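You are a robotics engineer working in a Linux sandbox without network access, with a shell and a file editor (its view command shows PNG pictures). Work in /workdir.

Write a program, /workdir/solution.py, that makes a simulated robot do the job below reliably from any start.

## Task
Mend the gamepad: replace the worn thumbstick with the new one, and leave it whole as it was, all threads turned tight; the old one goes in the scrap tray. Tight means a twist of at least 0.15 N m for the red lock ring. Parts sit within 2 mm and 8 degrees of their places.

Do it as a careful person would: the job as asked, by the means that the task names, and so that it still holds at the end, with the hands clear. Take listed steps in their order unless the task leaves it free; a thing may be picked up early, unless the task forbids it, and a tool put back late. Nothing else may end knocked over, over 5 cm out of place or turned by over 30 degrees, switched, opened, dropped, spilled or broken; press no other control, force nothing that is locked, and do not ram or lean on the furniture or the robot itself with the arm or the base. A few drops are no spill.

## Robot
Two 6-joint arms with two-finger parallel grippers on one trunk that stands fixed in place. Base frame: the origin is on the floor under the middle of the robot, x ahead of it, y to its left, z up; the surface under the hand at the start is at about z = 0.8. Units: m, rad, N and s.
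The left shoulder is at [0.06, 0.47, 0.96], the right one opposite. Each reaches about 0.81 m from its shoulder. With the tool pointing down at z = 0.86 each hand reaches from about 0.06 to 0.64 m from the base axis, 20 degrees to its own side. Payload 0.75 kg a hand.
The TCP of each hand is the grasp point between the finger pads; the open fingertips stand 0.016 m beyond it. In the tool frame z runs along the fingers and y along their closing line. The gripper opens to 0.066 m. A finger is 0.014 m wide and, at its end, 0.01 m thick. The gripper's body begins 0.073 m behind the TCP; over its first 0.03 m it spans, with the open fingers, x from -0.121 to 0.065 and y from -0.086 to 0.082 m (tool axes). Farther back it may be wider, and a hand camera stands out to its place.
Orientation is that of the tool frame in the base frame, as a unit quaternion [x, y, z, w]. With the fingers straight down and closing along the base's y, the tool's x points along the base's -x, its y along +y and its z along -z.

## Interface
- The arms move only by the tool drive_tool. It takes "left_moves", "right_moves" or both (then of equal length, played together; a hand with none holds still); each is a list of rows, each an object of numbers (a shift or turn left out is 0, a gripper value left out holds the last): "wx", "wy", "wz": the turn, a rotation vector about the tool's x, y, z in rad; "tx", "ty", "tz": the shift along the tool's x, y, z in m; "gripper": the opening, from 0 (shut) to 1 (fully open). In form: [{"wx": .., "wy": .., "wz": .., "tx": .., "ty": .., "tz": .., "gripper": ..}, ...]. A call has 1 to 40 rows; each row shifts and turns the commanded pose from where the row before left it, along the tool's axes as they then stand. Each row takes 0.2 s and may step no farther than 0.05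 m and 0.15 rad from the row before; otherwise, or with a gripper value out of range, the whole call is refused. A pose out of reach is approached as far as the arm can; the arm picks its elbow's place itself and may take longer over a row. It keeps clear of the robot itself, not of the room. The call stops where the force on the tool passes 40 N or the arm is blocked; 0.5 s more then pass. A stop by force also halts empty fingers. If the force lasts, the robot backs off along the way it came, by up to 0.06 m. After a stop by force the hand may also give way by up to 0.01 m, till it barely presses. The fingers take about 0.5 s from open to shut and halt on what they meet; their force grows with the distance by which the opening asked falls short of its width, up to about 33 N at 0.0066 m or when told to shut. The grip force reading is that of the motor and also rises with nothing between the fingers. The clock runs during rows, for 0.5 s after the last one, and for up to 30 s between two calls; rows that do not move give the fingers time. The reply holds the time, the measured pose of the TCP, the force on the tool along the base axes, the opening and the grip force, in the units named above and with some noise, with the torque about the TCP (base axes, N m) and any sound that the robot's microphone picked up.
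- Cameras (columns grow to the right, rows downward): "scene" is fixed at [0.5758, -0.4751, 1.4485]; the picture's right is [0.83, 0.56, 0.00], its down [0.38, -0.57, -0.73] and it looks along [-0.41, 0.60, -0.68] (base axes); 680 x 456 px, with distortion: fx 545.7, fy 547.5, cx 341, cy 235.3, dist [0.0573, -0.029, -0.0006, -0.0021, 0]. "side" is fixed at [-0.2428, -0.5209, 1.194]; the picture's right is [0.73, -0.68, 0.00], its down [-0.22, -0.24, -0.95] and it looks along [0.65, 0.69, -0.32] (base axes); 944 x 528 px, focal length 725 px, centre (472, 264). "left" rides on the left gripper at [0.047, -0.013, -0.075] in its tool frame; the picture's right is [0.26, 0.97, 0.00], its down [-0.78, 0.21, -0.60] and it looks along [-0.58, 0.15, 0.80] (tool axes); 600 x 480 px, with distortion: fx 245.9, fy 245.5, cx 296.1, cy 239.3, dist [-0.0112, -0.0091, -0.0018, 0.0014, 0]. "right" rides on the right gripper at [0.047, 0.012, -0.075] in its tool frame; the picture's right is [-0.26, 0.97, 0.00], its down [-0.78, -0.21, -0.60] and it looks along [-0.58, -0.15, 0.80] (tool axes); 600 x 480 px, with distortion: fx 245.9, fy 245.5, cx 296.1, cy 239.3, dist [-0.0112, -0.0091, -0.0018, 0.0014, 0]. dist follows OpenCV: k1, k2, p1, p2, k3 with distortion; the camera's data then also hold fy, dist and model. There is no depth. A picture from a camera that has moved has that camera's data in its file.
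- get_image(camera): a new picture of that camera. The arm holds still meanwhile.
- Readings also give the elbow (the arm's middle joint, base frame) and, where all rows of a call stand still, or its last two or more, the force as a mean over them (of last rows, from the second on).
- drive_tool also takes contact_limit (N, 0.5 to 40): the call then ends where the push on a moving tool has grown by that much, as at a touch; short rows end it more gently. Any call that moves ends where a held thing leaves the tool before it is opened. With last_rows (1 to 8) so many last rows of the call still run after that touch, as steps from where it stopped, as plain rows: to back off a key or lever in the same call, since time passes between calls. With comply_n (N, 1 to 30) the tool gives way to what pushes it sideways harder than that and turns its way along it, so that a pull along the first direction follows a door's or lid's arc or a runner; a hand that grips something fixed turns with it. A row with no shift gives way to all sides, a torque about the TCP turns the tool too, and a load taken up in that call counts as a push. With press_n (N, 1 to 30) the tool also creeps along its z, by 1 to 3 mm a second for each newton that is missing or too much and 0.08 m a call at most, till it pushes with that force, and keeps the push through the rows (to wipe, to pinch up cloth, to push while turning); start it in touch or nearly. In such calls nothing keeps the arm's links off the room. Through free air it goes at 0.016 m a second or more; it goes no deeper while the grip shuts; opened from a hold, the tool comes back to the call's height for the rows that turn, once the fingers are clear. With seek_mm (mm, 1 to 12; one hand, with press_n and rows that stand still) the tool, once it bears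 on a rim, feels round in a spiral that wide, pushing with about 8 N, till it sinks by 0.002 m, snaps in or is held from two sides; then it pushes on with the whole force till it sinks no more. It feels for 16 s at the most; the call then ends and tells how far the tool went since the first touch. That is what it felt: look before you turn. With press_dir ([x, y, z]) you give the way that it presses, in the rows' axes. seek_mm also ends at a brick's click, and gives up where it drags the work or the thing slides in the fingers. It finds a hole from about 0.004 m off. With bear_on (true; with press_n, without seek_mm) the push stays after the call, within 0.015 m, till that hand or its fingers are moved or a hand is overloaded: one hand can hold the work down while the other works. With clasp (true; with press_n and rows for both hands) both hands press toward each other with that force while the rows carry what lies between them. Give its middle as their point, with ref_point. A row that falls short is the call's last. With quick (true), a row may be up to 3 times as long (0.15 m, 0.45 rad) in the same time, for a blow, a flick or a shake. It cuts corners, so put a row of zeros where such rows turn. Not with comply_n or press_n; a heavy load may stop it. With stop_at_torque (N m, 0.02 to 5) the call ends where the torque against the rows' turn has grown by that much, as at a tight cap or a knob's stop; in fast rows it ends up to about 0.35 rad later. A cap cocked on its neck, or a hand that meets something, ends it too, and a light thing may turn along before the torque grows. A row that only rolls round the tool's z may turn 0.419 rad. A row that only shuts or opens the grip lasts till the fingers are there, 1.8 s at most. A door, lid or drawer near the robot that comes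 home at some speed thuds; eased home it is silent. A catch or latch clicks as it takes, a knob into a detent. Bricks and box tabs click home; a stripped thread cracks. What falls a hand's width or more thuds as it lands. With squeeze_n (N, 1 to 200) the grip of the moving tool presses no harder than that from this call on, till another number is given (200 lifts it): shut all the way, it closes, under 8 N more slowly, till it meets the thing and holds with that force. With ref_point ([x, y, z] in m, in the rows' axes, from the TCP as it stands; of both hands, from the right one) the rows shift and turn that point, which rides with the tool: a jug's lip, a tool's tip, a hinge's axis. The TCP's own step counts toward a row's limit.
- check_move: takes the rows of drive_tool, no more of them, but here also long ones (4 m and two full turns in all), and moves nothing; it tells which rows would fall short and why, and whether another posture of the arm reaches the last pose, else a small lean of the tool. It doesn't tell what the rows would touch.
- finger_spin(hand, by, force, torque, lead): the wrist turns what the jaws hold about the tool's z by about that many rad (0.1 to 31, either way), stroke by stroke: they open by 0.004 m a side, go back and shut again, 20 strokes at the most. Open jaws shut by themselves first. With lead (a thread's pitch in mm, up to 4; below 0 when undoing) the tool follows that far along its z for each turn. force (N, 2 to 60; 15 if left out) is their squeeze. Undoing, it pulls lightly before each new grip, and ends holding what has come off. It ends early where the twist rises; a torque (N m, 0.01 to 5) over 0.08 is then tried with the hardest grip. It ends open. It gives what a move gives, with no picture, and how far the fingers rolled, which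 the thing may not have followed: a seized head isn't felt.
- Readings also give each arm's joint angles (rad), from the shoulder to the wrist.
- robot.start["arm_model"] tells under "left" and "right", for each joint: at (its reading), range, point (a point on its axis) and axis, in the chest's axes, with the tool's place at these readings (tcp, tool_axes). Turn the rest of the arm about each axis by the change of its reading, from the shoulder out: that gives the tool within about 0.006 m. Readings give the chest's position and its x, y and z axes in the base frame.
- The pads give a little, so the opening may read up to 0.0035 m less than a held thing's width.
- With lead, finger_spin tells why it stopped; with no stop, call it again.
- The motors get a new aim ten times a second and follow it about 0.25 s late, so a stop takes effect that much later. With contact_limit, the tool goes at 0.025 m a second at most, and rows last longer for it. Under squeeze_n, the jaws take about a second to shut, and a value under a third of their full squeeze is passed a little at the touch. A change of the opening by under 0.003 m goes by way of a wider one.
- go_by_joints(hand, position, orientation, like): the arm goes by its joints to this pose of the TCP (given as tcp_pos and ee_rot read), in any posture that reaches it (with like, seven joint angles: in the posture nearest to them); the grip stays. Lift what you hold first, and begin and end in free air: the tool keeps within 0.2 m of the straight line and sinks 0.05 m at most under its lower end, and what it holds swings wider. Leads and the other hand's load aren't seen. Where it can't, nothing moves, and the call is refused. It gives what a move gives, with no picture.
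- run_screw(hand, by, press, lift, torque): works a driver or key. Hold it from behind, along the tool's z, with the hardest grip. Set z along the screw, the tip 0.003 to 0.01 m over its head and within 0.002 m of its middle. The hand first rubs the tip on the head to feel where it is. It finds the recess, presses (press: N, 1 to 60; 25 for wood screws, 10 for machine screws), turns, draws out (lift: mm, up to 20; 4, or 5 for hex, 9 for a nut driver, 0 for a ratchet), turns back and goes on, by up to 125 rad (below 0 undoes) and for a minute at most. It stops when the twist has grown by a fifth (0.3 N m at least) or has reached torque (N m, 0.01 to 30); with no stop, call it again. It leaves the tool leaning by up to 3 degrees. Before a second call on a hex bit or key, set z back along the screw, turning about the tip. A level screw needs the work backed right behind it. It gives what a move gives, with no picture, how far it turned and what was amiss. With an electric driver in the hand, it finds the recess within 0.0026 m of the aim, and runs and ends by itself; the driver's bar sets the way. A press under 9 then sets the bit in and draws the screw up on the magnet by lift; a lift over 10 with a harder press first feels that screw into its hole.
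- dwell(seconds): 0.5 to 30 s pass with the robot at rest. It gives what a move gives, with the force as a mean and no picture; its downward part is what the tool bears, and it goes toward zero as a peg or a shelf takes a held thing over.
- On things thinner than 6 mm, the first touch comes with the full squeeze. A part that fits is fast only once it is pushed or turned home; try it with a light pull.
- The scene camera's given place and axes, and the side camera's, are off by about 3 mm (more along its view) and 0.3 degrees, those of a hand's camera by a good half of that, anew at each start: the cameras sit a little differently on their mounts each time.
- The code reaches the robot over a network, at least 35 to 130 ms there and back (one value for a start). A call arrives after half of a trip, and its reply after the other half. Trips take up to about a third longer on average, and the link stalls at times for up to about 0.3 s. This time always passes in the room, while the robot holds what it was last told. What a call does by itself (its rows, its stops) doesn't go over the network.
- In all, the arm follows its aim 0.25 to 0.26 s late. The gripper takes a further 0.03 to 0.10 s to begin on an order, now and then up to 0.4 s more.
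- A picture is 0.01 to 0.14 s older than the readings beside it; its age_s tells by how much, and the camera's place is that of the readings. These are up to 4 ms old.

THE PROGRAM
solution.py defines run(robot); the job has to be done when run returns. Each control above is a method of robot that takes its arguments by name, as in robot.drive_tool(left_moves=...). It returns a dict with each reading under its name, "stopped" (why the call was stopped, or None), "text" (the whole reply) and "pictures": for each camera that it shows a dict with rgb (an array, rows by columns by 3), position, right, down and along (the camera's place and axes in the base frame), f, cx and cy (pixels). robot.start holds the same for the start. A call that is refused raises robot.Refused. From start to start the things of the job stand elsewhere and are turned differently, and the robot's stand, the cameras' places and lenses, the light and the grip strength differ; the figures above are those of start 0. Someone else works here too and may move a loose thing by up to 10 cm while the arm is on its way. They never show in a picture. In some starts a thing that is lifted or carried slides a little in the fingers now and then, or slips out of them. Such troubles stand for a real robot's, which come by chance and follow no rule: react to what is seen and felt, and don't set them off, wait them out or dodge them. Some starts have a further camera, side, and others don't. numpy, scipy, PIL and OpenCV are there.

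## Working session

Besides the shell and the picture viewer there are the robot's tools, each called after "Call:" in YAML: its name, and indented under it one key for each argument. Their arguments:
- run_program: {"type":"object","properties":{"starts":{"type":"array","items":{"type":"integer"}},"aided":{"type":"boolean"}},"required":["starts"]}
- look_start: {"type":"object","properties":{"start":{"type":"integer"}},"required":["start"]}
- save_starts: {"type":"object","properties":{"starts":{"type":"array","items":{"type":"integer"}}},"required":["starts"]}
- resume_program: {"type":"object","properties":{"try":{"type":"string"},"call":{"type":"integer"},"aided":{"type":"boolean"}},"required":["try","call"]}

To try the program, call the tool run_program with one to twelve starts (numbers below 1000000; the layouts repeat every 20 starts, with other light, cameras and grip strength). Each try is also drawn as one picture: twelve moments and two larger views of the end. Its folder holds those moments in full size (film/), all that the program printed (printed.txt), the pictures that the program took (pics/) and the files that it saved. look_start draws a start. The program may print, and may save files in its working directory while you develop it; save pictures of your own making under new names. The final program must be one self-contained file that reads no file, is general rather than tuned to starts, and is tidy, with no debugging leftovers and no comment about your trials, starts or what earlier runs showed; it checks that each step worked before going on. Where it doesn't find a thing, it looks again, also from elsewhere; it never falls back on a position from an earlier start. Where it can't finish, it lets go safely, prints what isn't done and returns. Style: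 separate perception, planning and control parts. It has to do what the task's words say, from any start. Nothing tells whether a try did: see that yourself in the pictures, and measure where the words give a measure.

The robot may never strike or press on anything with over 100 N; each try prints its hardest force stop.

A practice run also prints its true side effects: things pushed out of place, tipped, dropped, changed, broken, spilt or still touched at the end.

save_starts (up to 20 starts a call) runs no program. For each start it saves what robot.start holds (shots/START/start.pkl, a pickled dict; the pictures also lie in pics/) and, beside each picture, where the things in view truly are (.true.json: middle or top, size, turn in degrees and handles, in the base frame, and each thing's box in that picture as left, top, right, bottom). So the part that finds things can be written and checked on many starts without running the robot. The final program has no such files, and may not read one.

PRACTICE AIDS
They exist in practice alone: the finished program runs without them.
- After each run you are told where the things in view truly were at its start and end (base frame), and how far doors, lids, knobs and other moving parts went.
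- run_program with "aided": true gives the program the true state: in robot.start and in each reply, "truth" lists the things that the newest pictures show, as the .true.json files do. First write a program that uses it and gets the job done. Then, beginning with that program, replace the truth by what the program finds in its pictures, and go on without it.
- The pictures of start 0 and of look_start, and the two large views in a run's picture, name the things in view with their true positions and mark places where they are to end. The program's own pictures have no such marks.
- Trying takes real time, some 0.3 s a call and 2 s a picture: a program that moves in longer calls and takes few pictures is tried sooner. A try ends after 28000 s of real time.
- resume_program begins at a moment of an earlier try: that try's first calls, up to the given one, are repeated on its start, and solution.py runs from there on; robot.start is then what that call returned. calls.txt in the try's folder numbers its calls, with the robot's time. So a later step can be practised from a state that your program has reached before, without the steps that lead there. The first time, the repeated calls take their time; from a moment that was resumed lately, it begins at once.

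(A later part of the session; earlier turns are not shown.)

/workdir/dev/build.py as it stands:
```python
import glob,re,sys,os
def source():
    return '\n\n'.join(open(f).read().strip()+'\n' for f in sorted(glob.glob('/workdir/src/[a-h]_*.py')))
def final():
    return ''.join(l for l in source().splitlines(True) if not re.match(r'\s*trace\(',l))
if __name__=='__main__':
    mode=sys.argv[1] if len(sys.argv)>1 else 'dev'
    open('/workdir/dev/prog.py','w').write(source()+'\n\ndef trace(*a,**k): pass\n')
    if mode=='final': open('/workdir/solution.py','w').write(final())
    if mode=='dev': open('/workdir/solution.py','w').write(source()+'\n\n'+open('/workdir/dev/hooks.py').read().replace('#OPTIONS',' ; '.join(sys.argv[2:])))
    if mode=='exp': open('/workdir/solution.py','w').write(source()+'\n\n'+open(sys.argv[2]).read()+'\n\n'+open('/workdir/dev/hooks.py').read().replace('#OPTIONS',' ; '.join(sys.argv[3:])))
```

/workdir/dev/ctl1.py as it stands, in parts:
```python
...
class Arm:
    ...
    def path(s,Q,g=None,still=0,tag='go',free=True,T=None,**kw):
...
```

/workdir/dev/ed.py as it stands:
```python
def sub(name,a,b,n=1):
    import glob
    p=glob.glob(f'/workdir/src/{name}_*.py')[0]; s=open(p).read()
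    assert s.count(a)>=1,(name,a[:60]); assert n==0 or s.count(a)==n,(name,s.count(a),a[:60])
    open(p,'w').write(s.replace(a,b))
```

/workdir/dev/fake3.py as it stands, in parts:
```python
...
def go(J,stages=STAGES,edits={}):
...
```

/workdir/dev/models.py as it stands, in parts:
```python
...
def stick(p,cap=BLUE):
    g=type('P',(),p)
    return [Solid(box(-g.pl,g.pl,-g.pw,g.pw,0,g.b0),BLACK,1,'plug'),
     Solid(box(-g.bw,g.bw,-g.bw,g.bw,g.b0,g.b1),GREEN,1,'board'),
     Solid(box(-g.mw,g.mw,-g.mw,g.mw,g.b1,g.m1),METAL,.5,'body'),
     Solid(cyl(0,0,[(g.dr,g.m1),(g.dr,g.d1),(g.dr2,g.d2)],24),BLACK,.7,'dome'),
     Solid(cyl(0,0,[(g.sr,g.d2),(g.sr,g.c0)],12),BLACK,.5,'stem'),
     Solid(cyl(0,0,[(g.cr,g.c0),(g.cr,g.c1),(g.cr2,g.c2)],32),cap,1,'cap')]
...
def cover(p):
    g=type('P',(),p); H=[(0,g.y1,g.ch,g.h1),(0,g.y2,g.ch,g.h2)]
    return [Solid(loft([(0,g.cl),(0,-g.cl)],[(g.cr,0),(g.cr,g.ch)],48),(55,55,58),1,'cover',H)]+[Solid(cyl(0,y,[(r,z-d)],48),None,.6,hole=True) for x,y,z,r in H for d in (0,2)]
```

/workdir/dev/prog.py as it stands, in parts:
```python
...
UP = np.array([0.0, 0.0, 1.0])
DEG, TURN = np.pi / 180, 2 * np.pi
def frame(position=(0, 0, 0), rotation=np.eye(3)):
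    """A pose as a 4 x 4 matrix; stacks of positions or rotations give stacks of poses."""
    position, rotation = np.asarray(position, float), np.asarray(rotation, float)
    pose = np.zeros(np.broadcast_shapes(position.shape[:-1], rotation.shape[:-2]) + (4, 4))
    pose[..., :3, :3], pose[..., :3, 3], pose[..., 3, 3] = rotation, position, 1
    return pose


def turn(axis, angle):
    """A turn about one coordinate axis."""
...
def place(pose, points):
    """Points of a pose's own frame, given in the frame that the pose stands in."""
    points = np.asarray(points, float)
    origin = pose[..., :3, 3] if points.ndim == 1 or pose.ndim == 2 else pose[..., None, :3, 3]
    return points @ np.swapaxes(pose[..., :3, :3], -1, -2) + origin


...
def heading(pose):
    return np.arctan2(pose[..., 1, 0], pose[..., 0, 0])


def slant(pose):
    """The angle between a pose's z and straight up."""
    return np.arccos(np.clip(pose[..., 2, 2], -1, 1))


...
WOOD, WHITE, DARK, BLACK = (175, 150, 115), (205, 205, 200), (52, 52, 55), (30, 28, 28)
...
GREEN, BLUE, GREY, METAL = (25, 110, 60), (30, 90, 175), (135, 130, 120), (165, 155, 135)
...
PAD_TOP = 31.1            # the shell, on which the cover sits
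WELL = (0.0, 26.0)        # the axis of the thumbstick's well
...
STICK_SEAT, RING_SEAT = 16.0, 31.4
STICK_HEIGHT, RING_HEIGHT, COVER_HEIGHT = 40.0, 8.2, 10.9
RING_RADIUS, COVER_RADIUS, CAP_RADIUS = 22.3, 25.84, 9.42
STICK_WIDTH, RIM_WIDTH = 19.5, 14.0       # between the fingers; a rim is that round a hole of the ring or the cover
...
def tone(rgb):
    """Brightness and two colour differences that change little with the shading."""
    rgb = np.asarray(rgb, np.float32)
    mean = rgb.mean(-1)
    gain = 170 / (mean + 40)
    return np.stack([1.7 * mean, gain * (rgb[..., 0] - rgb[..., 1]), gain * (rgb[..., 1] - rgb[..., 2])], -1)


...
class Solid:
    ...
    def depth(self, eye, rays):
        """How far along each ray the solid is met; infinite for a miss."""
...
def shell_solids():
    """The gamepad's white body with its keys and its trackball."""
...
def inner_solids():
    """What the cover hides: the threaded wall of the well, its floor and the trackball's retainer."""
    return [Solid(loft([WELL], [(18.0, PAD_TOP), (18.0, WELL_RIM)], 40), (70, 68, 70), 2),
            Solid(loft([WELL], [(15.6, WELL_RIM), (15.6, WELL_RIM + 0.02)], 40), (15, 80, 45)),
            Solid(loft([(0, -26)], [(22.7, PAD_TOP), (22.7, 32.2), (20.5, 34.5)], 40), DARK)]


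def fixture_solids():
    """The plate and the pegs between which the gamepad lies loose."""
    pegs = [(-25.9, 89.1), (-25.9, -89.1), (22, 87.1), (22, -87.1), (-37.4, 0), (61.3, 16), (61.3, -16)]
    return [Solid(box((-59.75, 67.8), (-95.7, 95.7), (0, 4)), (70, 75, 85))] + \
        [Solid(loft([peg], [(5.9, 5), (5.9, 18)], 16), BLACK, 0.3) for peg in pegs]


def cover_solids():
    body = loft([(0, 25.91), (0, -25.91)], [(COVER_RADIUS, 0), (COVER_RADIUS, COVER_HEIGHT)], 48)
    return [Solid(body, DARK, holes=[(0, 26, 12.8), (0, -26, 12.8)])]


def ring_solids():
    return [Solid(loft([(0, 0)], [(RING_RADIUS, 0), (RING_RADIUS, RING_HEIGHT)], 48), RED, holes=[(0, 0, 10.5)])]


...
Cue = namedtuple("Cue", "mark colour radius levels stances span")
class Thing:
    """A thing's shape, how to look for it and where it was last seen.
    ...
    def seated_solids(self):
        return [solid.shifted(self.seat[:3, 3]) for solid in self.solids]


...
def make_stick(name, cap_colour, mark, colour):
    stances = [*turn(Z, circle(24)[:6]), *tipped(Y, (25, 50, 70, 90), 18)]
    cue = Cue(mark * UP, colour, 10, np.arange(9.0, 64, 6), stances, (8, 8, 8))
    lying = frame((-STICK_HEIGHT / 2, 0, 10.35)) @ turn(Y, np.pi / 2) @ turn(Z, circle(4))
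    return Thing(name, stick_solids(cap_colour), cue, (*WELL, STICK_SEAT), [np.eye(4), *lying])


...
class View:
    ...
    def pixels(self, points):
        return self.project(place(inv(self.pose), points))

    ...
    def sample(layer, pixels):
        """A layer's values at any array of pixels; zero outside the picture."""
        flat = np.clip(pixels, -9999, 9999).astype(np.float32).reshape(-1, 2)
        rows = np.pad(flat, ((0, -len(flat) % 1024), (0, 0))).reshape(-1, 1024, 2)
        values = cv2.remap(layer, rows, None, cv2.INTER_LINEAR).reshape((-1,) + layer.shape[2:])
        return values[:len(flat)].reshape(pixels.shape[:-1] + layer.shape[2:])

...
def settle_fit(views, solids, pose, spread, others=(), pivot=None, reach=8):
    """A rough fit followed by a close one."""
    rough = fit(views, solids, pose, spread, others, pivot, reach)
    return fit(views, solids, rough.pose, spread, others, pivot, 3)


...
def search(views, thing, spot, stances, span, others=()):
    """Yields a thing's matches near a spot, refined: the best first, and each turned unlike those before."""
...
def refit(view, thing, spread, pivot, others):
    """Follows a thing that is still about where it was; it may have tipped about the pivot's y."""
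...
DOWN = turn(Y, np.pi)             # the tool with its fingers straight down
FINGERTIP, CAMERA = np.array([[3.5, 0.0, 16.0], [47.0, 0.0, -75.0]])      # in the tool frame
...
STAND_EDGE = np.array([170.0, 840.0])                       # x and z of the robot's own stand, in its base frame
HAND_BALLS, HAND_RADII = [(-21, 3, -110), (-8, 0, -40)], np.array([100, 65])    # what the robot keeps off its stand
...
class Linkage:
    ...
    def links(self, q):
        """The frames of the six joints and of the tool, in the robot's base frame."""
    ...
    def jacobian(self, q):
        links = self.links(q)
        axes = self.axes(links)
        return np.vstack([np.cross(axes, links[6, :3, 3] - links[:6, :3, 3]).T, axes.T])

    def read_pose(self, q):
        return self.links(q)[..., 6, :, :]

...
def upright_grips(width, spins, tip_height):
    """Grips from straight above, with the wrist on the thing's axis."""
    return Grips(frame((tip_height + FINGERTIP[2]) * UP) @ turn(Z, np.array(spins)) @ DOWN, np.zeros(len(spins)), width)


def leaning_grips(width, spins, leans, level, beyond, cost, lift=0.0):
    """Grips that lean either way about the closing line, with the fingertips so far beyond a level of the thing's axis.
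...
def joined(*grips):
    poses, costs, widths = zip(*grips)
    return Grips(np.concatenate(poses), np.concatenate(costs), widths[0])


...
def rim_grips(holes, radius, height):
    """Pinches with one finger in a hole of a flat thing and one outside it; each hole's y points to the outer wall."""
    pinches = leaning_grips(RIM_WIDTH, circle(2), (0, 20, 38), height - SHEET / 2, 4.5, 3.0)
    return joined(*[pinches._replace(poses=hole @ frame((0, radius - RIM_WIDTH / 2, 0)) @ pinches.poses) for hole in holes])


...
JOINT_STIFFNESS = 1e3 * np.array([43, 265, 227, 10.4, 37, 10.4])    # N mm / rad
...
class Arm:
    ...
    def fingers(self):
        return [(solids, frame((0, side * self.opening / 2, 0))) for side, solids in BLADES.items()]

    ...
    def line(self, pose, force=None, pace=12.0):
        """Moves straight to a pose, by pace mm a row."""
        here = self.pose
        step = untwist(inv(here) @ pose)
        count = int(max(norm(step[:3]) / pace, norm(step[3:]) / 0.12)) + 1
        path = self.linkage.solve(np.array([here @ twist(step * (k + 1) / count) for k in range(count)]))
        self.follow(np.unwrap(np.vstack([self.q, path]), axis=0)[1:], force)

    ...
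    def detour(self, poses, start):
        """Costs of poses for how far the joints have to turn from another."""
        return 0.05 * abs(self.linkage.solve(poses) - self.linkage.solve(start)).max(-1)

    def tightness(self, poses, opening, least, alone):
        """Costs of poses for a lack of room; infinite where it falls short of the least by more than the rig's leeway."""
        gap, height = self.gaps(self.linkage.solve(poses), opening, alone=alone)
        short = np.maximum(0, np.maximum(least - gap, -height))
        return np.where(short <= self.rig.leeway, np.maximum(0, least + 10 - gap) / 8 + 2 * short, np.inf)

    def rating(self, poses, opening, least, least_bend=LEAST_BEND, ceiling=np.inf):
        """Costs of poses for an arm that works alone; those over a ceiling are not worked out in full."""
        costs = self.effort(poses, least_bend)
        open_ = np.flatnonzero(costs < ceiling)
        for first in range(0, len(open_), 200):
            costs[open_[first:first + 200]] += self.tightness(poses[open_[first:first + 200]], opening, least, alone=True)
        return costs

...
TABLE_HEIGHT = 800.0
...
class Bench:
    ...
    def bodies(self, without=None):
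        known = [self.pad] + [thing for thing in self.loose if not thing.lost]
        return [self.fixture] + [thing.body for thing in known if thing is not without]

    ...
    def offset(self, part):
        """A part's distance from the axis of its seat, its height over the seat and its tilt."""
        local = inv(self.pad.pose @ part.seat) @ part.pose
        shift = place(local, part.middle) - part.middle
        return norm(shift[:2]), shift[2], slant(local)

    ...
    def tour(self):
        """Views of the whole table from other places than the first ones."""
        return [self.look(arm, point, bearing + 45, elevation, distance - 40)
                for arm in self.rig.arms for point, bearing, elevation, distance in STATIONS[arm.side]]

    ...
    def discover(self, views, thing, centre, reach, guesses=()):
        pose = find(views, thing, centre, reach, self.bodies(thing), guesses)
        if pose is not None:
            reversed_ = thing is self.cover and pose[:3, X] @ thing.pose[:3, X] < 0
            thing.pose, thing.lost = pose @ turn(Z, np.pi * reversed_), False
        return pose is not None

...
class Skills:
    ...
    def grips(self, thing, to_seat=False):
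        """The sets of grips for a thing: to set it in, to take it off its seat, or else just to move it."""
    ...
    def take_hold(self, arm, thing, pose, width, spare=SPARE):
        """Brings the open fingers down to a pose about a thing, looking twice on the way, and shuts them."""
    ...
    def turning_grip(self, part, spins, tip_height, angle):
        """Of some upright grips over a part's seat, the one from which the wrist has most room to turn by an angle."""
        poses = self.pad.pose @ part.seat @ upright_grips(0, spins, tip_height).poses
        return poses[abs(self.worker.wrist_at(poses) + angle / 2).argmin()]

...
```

```bash
cd /workdir/dev; cp -r ../src ../src_pre45; python - <<'E'
from ed import sub
sub('a','''The file has five parts: geometry, the shapes of the things, perception, planning and
control, followed by the job itself. Lengths are in mm and angles in rad. The world frame
lies on the table under the middle of the gamepad's cover, with y toward the thumbstick.
''','''The parts of this file, each built on those before it:

    Geometry        poses as 4 x 4 matrices
    Shapes          the things and the fingers as coloured convex solids
    Perception      finding those shapes in pictures and fitting their outlines
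    Planning        the arms' kinematics, the grips and the free room on the table
    Control         moving the soft arms and the grippers
    Keeping track   what is known of the table, and the looking that keeps it true
    Skills          picking, placing, pulling, pressing and screwing
    The job         its steps, their checks and what is done when one fails

Lengths are in mm and angles in rad. The world frame lies on the table under the middle of
the gamepad's cover, wherever that is found, with y toward the thumbstick.
''')
sub('b','''        edge = [(radius - 5.71 * (1 - np.cos(a)), PAD_TOP - 5.71 * (1 - np.sin(a))) for a in np.linspace(0, np.pi / 2, 5)]
''','''        edge = [(radius - 5.71 * (1 - np.cos(a)), PAD_TOP - 5.71 * (1 - np.sin(a))) for a in circle(16)[:5]]
''')
sub('b','''    return (Thing("cover", cover_solids(), cover, PAD_TOP * UP), Thing("lock ring", ring_solids(), ring, (*WELL, RING_SEAT)),
            make_stick("worn thumbstick", GREY, 24, BLACK), make_stick("new thumbstick", BLUE, 37, BLUE))''',
'''    return (Thing("cover", cover_solids(), cover, PAD_TOP * UP),
            Thing("lock ring", ring_solids(), ring, (*WELL, RING_SEAT)),
            make_stick("worn thumbstick", GREY, 24, BLACK),
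            make_stick("new thumbstick", BLUE, 37, BLUE))''')
sub('b','''    whole = shell_solids() + cover.seated_solids() + fixture_solids()[:1]
''','''    whole = shell_solids() + cover.seated_solids() + fixture_solids()[:1]
    print_on_card = Cue(np.array([-20, 0, 50]), None, 60, [50], turn(Z, circle(24)), (27, 27, 0))
''')
sub('b','''Cue(np.array([-20, 0, 50]), None, 60, [50], turn(Z, circle(24)), (27, 27, 0))))''','''print_on_card))''')
sub('b','''# A thing is spotted by a patch of a colour (or of lettering) and a radius about its point mark, which may lie at any of
# the levels. Stances are the ways in which it may be turned; span is how far off a spot may be.''',
'''# A thing is spotted by a patch of a colour (or of lettering) that has a radius about its point mark and may lie at any
# of the levels. Stances are the ways in which the thing may be turned; span is how far off a spot may be.''')
sub('c','''CLEAR_FIT, SURE_FIT = 0.45, 0.55      # the share of an outline that is found in a fit that counts, and in one beyond doubt
''','''CLEAR_FIT = 0.45          # the share of an outline that has to be found for a fit to count
SURE_FIT = 0.55           # and for it to be beyond doubt
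''')
sub('c','''        self.rgb = cv2.remap(np.ascontiguousarray(picture["rgb"]), *maps, cv2.INTER_CUBIC, borderMode=cv2.BORDER_REPLICATE)
''','''        raw = np.ascontiguousarray(picture["rgb"])
        self.rgb = cv2.remap(raw, *maps, cv2.INTER_CUBIC, borderMode=cv2.BORDER_REPLICATE)
''')
sub('c','''        tones = tone(colours)
        woody = colours[(tones[:, 0] > 90) & (tones[:, 2] > 10) & (abs(tones[:, 1] - 0.4 * tones[:, 2]) < 0.8 * tones[:, 2])]
''','''        light, red, yellow = tone(colours).T
        woody = colours[(light > 90) & (yellow > 10) & (abs(red - 0.4 * yellow) < 0.8 * yellow)]
''')
sub('c','''    keep = (label[:count] == found[:, 5]) & (depth[count:] > local[:, 2] - 3) & (norm(np.nan_to_num(steps), axis=1) > 40)
    keep &= view.sample(view.valid, pixels) > 0
''','''    keep = (label[:count] == found[:, 5]) & (depth[count:] > local[:, 2] - 3)
    keep &= (norm(np.nan_to_num(steps), axis=1) > 40) & (view.sample(view.valid, pixels) > 0)
''')
sub('c','''    score = (np.minimum(here, 0.5) * np.exp(-0.5 * (at / reach) ** 2) + 0.01 * here) * (here >= np.maximum(before, after))
''','''    crests = here >= np.maximum(before, after)
    score = (np.minimum(here, 0.5) * np.exp(-0.5 * (at / reach) ** 2) + 0.01 * here) * crests
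''')
sub('c','''    score = ndimage.gaussian_filter(mean, (size / 2, size / 2, 0)) - ndimage.gaussian_filter(mean, (size * 1.5, size * 1.5, 0))
''','''    patch, surround = (ndimage.gaussian_filter(mean, (width, width, 0)) for width in (size / 2, size * 1.5))
    score = patch - surround
''')
sub('c','''            found = settle_fit(showing, thing.solids, pose, spread, others, frame(place(pose, thing.middle)), 4 + cue.radius / 5)
''','''            pivot = frame(place(pose, thing.middle))
            found = settle_fit(showing, thing.solids, pose, spread, others, pivot, 4 + cue.radius / 5)
''')
sub('c','''        bare |= view.sample(cv2.morphologyEx(wood, cv2.MORPH_OPEN, np.ones((5, 5), np.uint8)) * view.clear, view.pixels(floor)) > 0
''','''        wood = cv2.morphologyEx(wood, cv2.MORPH_OPEN, np.ones((5, 5), np.uint8))
        bare |= view.sample(wood * view.clear, view.pixels(floor)) > 0
''')
sub('c','''        tipped = pivot @ turn(Y, spread[4] * np.arange(-4, 5)) @ inv(pivot) @ thing.pose
        pose = next(search([view], thing, place(thing.pose, thing.cue.mark), tipped, (9, 9, 6), others))[1]''',
'''        stances = pivot @ turn(Y, spread[4] * np.arange(-4, 5)) @ inv(pivot) @ thing.pose
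        pose = next(search([view], thing, place(thing.pose, thing.cue.mark), stances, (9, 9, 6), others))[1]''')
sub('d','''        return np.stack([links[..., j, :3, Y] if j in (1, 2, 4) else self.sense * links[..., j, :3, Z] for j in range(6)], -2)
''','''        return np.stack([links[..., j, :3, Y] if j in (1, 2, 4) else self.sense * links[..., j, :3, Z]
                         for j in range(6)], -2)
''')
sub('d','''        bend = np.arccos(np.clip(((wrist ** 2).sum(-1) - upper ** 2 - self.fore ** 2) / (2 * upper * self.fore), -1, 0.99))
''','''        cosine = ((wrist ** 2).sum(-1) - upper ** 2 - self.fore ** 2) / (2 * upper * self.fore)
        bend = np.arccos(np.clip(cosine, -1, 0.99))
''')
sub('d','''        q = np.stack([self.sense * swing, pitch, bend + crook, self.sense * np.arctan2(rest[..., 1, 2], rest[..., 0, 2]),
                      slant(rest), self.sense * np.arctan2(rest[..., 2, 1], -rest[..., 2, 0])], -1)
''','''        forearm, roll = np.arctan2(rest[..., 1, 2], rest[..., 0, 2]), np.arctan2(rest[..., 2, 1], -rest[..., 2, 0])
        q = np.stack([self.sense * swing, pitch, bend + crook, self.sense * forearm, slant(rest), self.sense * roll], -1)
''')
sub('d','''        off_stand = norm(np.maximum(0, place(self.read_pose(q), HAND_BALLS)[..., ::2] - STAND_EDGE), axis=-1) > HAND_RADII
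''','''        balls = place(self.read_pose(q), HAND_BALLS)
        off_stand = norm(np.maximum(0, balls[..., ::2] - STAND_EDGE), axis=-1) > HAND_RADII
''')
sub('d','''Grips = namedtuple("Grips", "poses costs width")     # tool poses in a thing's own frame, and what lies between the fingers
''','''# Poses of the tool in a thing's own frame, their costs, and the width of what lies between the fingers.
Grips = namedtuple("Grips", "poses costs width")
''')
sub('d','''    return Grips(aims @ turn(Z, spin) @ turn(Y, lean) @ DOWN @ frame(beyond * UP - FINGERTIP), cost + 0.5 * abs(lean), width)
''','''    poses = aims @ turn(Z, spin) @ turn(Y, lean) @ DOWN @ frame(beyond * UP - FINGERTIP)
    return Grips(poses, cost + 0.5 * abs(lean), width)
''')
sub('d','''    return joined(*[pinches._replace(poses=hole @ frame((0, radius - RIM_WIDTH / 2, 0)) @ pinches.poses) for hole in holes])
''','''    on_rim = frame((0, radius - RIM_WIDTH / 2, 0)) @ pinches.poses
    return joined(*[pinches._replace(poses=hole @ on_rim) for hole in holes])
''')
sub('e','''LEADS = 1e-3 * np.array([[-3, -28.5, -15.5, -2.5, -1.5, -2.5], [3, -1.5, 1.5, 2.5, 6.5, 2.5]])   # of the aim over a joint moving either way
''','''LEADS = 1e-3 * np.array([[-3, -28.5, -15.5, -2.5, -1.5, -2.5],      # how far the aim leads a joint that moves backward
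                         [3, -1.5, 1.5, 2.5, 6.5, 2.5]])            # and one that moves forward
''')
sub('e','''        pose = frame(1e3 * np.array(reply[self.side + "_tcp_pos"]), Rotation.from_quat(reply[self.side + "_ee_rot"]).as_matrix())
''','''        rotation = Rotation.from_quat(reply[self.side + "_ee_rot"]).as_matrix()
        pose = frame(1e3 * np.array(reply[self.side + "_tcp_pos"]), rotation)
''')
sub('e','''            path += np.linspace(0, 1, len(path) + 1)[1:, None] ** 2 * force * self.linkage.jacobian(path[-1])[2] / JOINT_STIFFNESS
''','''            ramp = np.linspace(0, 1, len(path) + 1)[1:, None] ** 2
            path += ramp * force * self.linkage.jacobian(path[-1])[Z] / JOINT_STIFFNESS
''')
sub('e','''"""The tip's way for each millimetre of rise by the shoulder alone. One joint's way is surer than a plumb line."""''',
 '''"""The tip's way per millimetre of rise by the shoulder alone, which is surer than a plumb line."""''')
sub('e','''"""Turns on in small steps until the torque is over the wanted one twice running; tells whether it came to that."""''',
 '''"""Turns on in small steps until the torque is over the wanted one twice running; tells whether it was."""''')
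sub('e','''"""Costs of poses for a lack of room; infinite where it falls short of the least by more than the rig's leeway."""''',
 '''"""Costs of poses for a lack of room; infinite where it is under the least by more than the rig's leeway."""''')
sub('e','''            costs[open_[first:first + 200]] += self.tightness(poses[open_[first:first + 200]], opening, least, alone=True)
''','''            chunk = open_[first:first + 200]
            costs[chunk] += self.tightness(poses[chunk], opening, least, alone=True)
''')
sub('e','''            totals = costs[chunk] + self.detour(poses[chunk], start) + self.tightness(poses[chunk], opening, least, alone)
''','''            some = poses[chunk]
            totals = costs[chunk] + self.detour(some, start) + self.tightness(some, opening, least, alone)
''')
sub('e','''        count = int(max(abs(goal - self.q).max() / 0.125, norm(pose[:3, 3] - self.pose[:3, 3]) / (20 if self.thing else 35))) + 2
''','''        pace = 20 if self.thing else 35
        count = int(max(abs(goal - self.q).max() / 0.125, norm(pose[:3, 3] - self.pose[:3, 3]) / pace)) + 2
''')
sub('f','''STATIONS = {
    "left": [((0, 80, 0), 90, 70, 230), ((0, 40, 0), 180, 70, 270), ((30, 40, 0), 0, 75, 270), ((10, -30, 0), -90, 70, 190)],
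    "right": [((0, -40, 0), -120, 60, 190), ((0, -150, 0), 180, 70, 270), ((0, -170, 0), -90, 75, 240), ((0, -130, 0), 0, 75, 270)]}
''','''STATIONS = {"left": [((0, 80, 0), 90, 70, 230), ((0, 40, 0), 180, 70, 270),
                     ((30, 40, 0), 0, 75, 270), ((10, -30, 0), -90, 70, 190)],
            "right": [((0, -40, 0), -120, 60, 190), ((0, -150, 0), 180, 70, 270),
                      ((0, -170, 0), -90, 75, 240), ((0, -130, 0), 0, 75, 270)]}
''')
sub('f','''TABLE_HEIGHT = 800.0
# From where each hand surveys the table: a point, the camera's''','''WITHIN_REACH = np.array([400.0, 60.0, 800.0])     # the middle of the part of the table that is searched for the gamepad
# From where each hand surveys the table: a point by the gamepad, the camera's''')
sub('f','np.array([400, 60, TABLE_HEIGHT])','WITHIN_REACH')
sub('f','''        self.pad.solids = shell_solids() + inner_solids() + [solid for part in self.mounted for solid in part.seated_solids()]
''','''        parts = [solid for part in self.mounted for solid in part.seated_solids()]
        self.pad.solids = shell_solids() + inner_solids() + parts
''')
sub('f','''        for thing in 2 * self.loose:
            plugged = thing is self.block and not self.new.lost and slant(self.new.pose) < 0.1 and self.new.pose[Z, 3] > 2
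            under_stick = frame(self.new.pose[:3, 3] * (1, 1, 0)) @ turn(Z, heading(self.new.pose))
''','''        stick = self.new
        for thing in 2 * self.loose:
            plugged = thing is self.block and not stick.lost and slant(stick.pose) < 0.1 and stick.pose[Z, 3] > 2
            under_stick = frame(stick.pose[:3, 3] * (1, 1, 0)) @ turn(Z, heading(stick.pose))
''')
sub('f','''        if not (self.discover(views, thing, centre, 140, guesses) or self.discover(views + self.tour(), thing, np.zeros(3), 330)):
''','''        if not (self.discover(views, thing, centre, 140, guesses)
                or self.discover(views + self.tour(), thing, np.zeros(3), 330)):
''')
sub('f','''            pose = refit(view, arm.thing, (3, 1, 3, 0.03, 0.12, 0.06), arm.pose @ frame(FINGERTIP), self.bodies(arm.thing))
''','''            fingertips = arm.pose @ frame(FINGERTIP)
            pose = refit(view, arm.thing, (3, 1, 3, 0.03, 0.12, 0.06), fingertips, self.bodies(arm.thing))
''')
sub('g','''lift=3.7)     # these stay over the well's rim''','''lift=3.7)     # clear of the well's rim''')
sub('g','''COVER_RIM_GRIPS = rim_grips([turn(Z, end) @ frame((*WELL, 0)) @ turn(Z, way * DEG) for end in circle(2) for way in range(-90, 91, 45)],
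                            COVER_RADIUS, COVER_HEIGHT)
RING_GRIPS = joined(upright_grips(2 * RING_RADIUS, circle(12), 3.0), leaning_grips(2 * RING_RADIUS, circle(12), (20, 38), 5.8, 2.5, 2.0))
''','''COVER_RIM_GRIPS = rim_grips([turn(Z, end) @ frame((*WELL, 0)) @ turn(Z, way * DEG)
                             for end in circle(2) for way in range(-90, 91, 45)], COVER_RADIUS, COVER_HEIGHT)
RING_GRIPS = joined(upright_grips(2 * RING_RADIUS, circle(12), 3.0),
                    leaning_grips(2 * RING_RADIUS, circle(12), (20, 38), 5.8, 2.5, 2.0))
''')
sub('g','''        """The arm, the set of grips and the number in it that best suit both where a thing is and the places it may go to.

        surcharges holds for each arm a further cost of its grips. Only to move a thing aside may the fingers brush others.
''','''        """The arm, the set of grips and the number in it that best suit where a thing is and where it may go.

        surcharges holds for each arm a further cost of its grips. Only to move a thing aside may the
        fingers brush others.
''')
sub('g','''            onward[open_] = np.minimum(onward[open_], at_seat + arm.rating(places[open_] @ grip, opening, 2, ceiling=onward[open_] - at_seat))
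''','''            at_place = arm.rating(places[open_] @ grip, opening, 2, ceiling=onward[open_] - at_seat)
            onward[open_] = np.minimum(onward[open_], at_seat + at_place)
''')
sub('g','''        self.take_hold(arm, stick, self.turning_grip(stick, circle(4), self.bench.offset(stick)[1] + 30, angle), STICK_WIDTH)
''','''        grip = self.turning_grip(stick, circle(4), self.bench.offset(stick)[1] + 30, angle)
        self.take_hold(arm, stick, grip, STICK_WIDTH)
''')
E
python lint.py 120; python build.py lib; OMP_NUM_THREADS=1 timeout 200 python fake3.py 0 2>&1 | head -4; cat snap.sh; cat hooks.py
```

```text
2069 lines; over 120: 1 over 130: 0
767 121 q = np.stack([self.sense * swing, pitch, bend + crook, self.sense * fo
143 cover:l3.0/0 worn:l5.1/30 new:l0.3/18 lock:l0.0/0 cover:l0.1/0 13
145 cover:l3.2/0 worn:r2.2/30 new:l0.3/14 lock:l0.1/0 cover:l0.1/0 36
151 cover:l2.0/0 worn:r2.9/45 new:l1.3/45 lock:l0.1/0 cover:l0.1/0 23
155 cover:l2.1/0 worn:r2.3/30 new:l0.4/15 lock:l0.1/0 cover:l0.1/0 27
#!/bin/bash
# snap.sh NNN : dev build + snapshot of the source for replays
cd /workdir; python dev/build.py dev; rm -rf src_$1; cp -r src src_$1
python -c "import sys; sys.path.insert(0,'dev'); import build; open('dev/src$1.py','w').write(build.source())"; date
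# ---- development hooks (not part of the final program)
import pickle as _pk, time as _tm, traceback as _tb, os as _os, glob as _gl
REPLAY=None; UPTO=0; OFFLINE=False; STOP=None
#OPTIONS
np.set_printoptions(precision=1, suppress=True, linewidth=200)
_run=run
def _pack(r):
    r=dict(r)
    if r.get('pictures'): r['pictures']={k:dict(p,rgb=cv2.imencode('.png',p['rgb'])[1]) for k,p in r['pictures'].items()}
    return r
def _unpack(r):
    r=dict(r)
    if r.get('pictures'): r['pictures']={k:dict(p,rgb=cv2.imdecode(p['rgb'],1)) for k,p in r['pictures'].items()}
    return r
class EndOfLog(BaseException): pass
class Logged:
    def __init__(s,robot,old=None,upto=0):
        s.robot=robot; s.old=old; s.upto=upto; s.n=0; s.truth={}; s.warned=False
        s.Refused=robot.Refused if robot else type('Refused',(Exception,),{})
        s.start=_unpack(old[0][2]) if old else robot.start
        s.log=[('start',{},_pack(s.start))]; s.note(s.start)
    def note(s,r):
        for t in r.get('truth') or []: s.truth[t['name']]=t
        if 'left_tcp_pos' in r: s.last=r
    def __getattr__(s,name):
        def call(**kw):
            s.n+=1
            if s.old and s.n<=s.upto:
                if s.n>=len(s.old): raise EndOfLog()
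                nm,okw,r=s.old[s.n]
                if nm!=name or (okw!=kw and not s.warned and not _same(okw,kw)):
                    s.warned=True; _say('REPLAY DIFFERS at',s.n,nm,name)
                    if nm!=name: raise EndOfLog()
                r=_unpack(r)
            elif s.robot is None: raise EndOfLog()
            else: r=getattr(s.robot,name)(**kw)
            s.log.append((name,kw,_pack(r))); s.note(r)
            if r.get('heard'): _say('HEARD',r['heard'])
            return r
        return call
def _same(a,b):
    if isinstance(a,dict): return a.keys()==b.keys() and all(_same(a[k],b[k]) for k in a)
    if isinstance(a,list): return len(a)==len(b) and all(_same(x,y) for x,y in zip(a,b))
    return abs(a-b)<2e-5 if isinstance(a,float) else a==b
_L=None; _J=None; _OUT=None; _VIEWS=[]; _HOOK=None
def _fmt(x):
    if isinstance(x,(float,np.floating)): return f'{x:.2f}'
    if isinstance(x,np.ndarray) and x.shape==(4,4): return f'{x[:3,3]} h{heading(x)/DEG:.1f} s{slant(x)/DEG:.1f}'
    return str(x)
def _say(*a):
    print(_L.n,*map(_fmt,a),file=_OUT,flush=True)
def trace(kind,*a):
    global _J
    if _HOOK: _HOOK(kind,*a)
    if kind=='job': _J=a[0]
    elif kind=='view': a[0].n=_L.n; a[0].side=a[1].side; a[0].opening=a[1].opening; _VIEWS.append(a[0]) if OFFLINE else None; _say(' pic',a[1].side)
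    elif kind=='move':
        arm,force,stopped,goal=a; P=arm.pose; G=arm.linkage.pose(goal); r=_L.last
        _say('  ',arm.side[0],P[:3,3],f'h{wrapped(heading(P)-np.pi)/DEG:.0f} l{lean_of(P)/DEG:.0f}','err',P[:3,3]-G[:3,3],'' if force is None else f'push{force:.0f}','F',np.array(r[arm.side+'_ft_force']),f'op{arm.opening:.1f}',stopped or '')
    elif kind=='truth':
        t=_L.truth.get({'cover':'black oval cover','lock ring':'red lock ring','gamepad':'white gamepad'}.get(a[0],a[0])); c=_L.start.get('truth') and [x for x in _L.start['truth'] if x['name']=='black oval cover']
        if t and c: _say('TRUTH',a[0],(np.array(t['centre'])-np.r_[c[0]['centre'][:2],.8])*1e3,t['yaw']+90,t['tilt'])
    elif kind=='stage':
        _say('=====',*a)
        if STOP and a[0]==STOP: raise EndOfLog()
    else: _say(*a)
def run(robot):
    global _L,_OUT
    old=_pk.load(open(_gl.glob(f'/workdir/runs/{REPLAY}*/log.pkl')[0] if not REPLAY.endswith('.pkl') else REPLAY,'rb')) if REPLAY else None
    _L=Logged(robot,old,UPTO); _OUT=None if OFFLINE else open('trace.txt','w'); t0=_tm.time(); c0=_tm.process_time()
    try: _run(_L)
    except EndOfLog: pass
    except Exception:
        _tb.print_exc(); _tb.print_exc(file=_OUT) if _OUT else None
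    if not OFFLINE:
        _pk.dump(_L.log,open('log.pkl','wb')); print('calls',_L.n,'pics',sum(l[0]=='get_image' for l in _L.log),'real',round(_tm.time()-t0),'cpu',round(_tm.process_time()-c0),'sim',_L.last['t'])
```

```bash
cd /workdir/dev; python - <<'E'
from ed import sub
sub('d','''        forearm, roll = np.arctan2(rest[..., 1, 2], rest[..., 0, 2]), np.arctan2(rest[..., 2, 1], -rest[..., 2, 0])
        q = np.stack([self.sense * swing, pitch, bend + crook, self.sense * forearm, slant(rest), self.sense * roll], -1)
''','''        forearm = self.sense * np.arctan2(rest[..., 1, 2], rest[..., 0, 2])
        roll = self.sense * np.arctan2(rest[..., 2, 1], -rest[..., 2, 0])
        q = np.stack([self.sense * swing, pitch, bend + crook, forearm, slant(rest), roll], -1)
''')
E
python lint.py 120; ./snap.sh 045; python build.py lib; OMP_NUM_THREADS=1 timeout 30 python fake3.py 0 2>&1 | head -1
```

```text
2070 lines; over 120: 0 over 130: 0
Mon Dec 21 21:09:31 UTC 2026
143 cover:l3.0/0 worn:l5.1/30 new:l0.3/18 lock:l0.0/0 cover:l0.1/0 13
```

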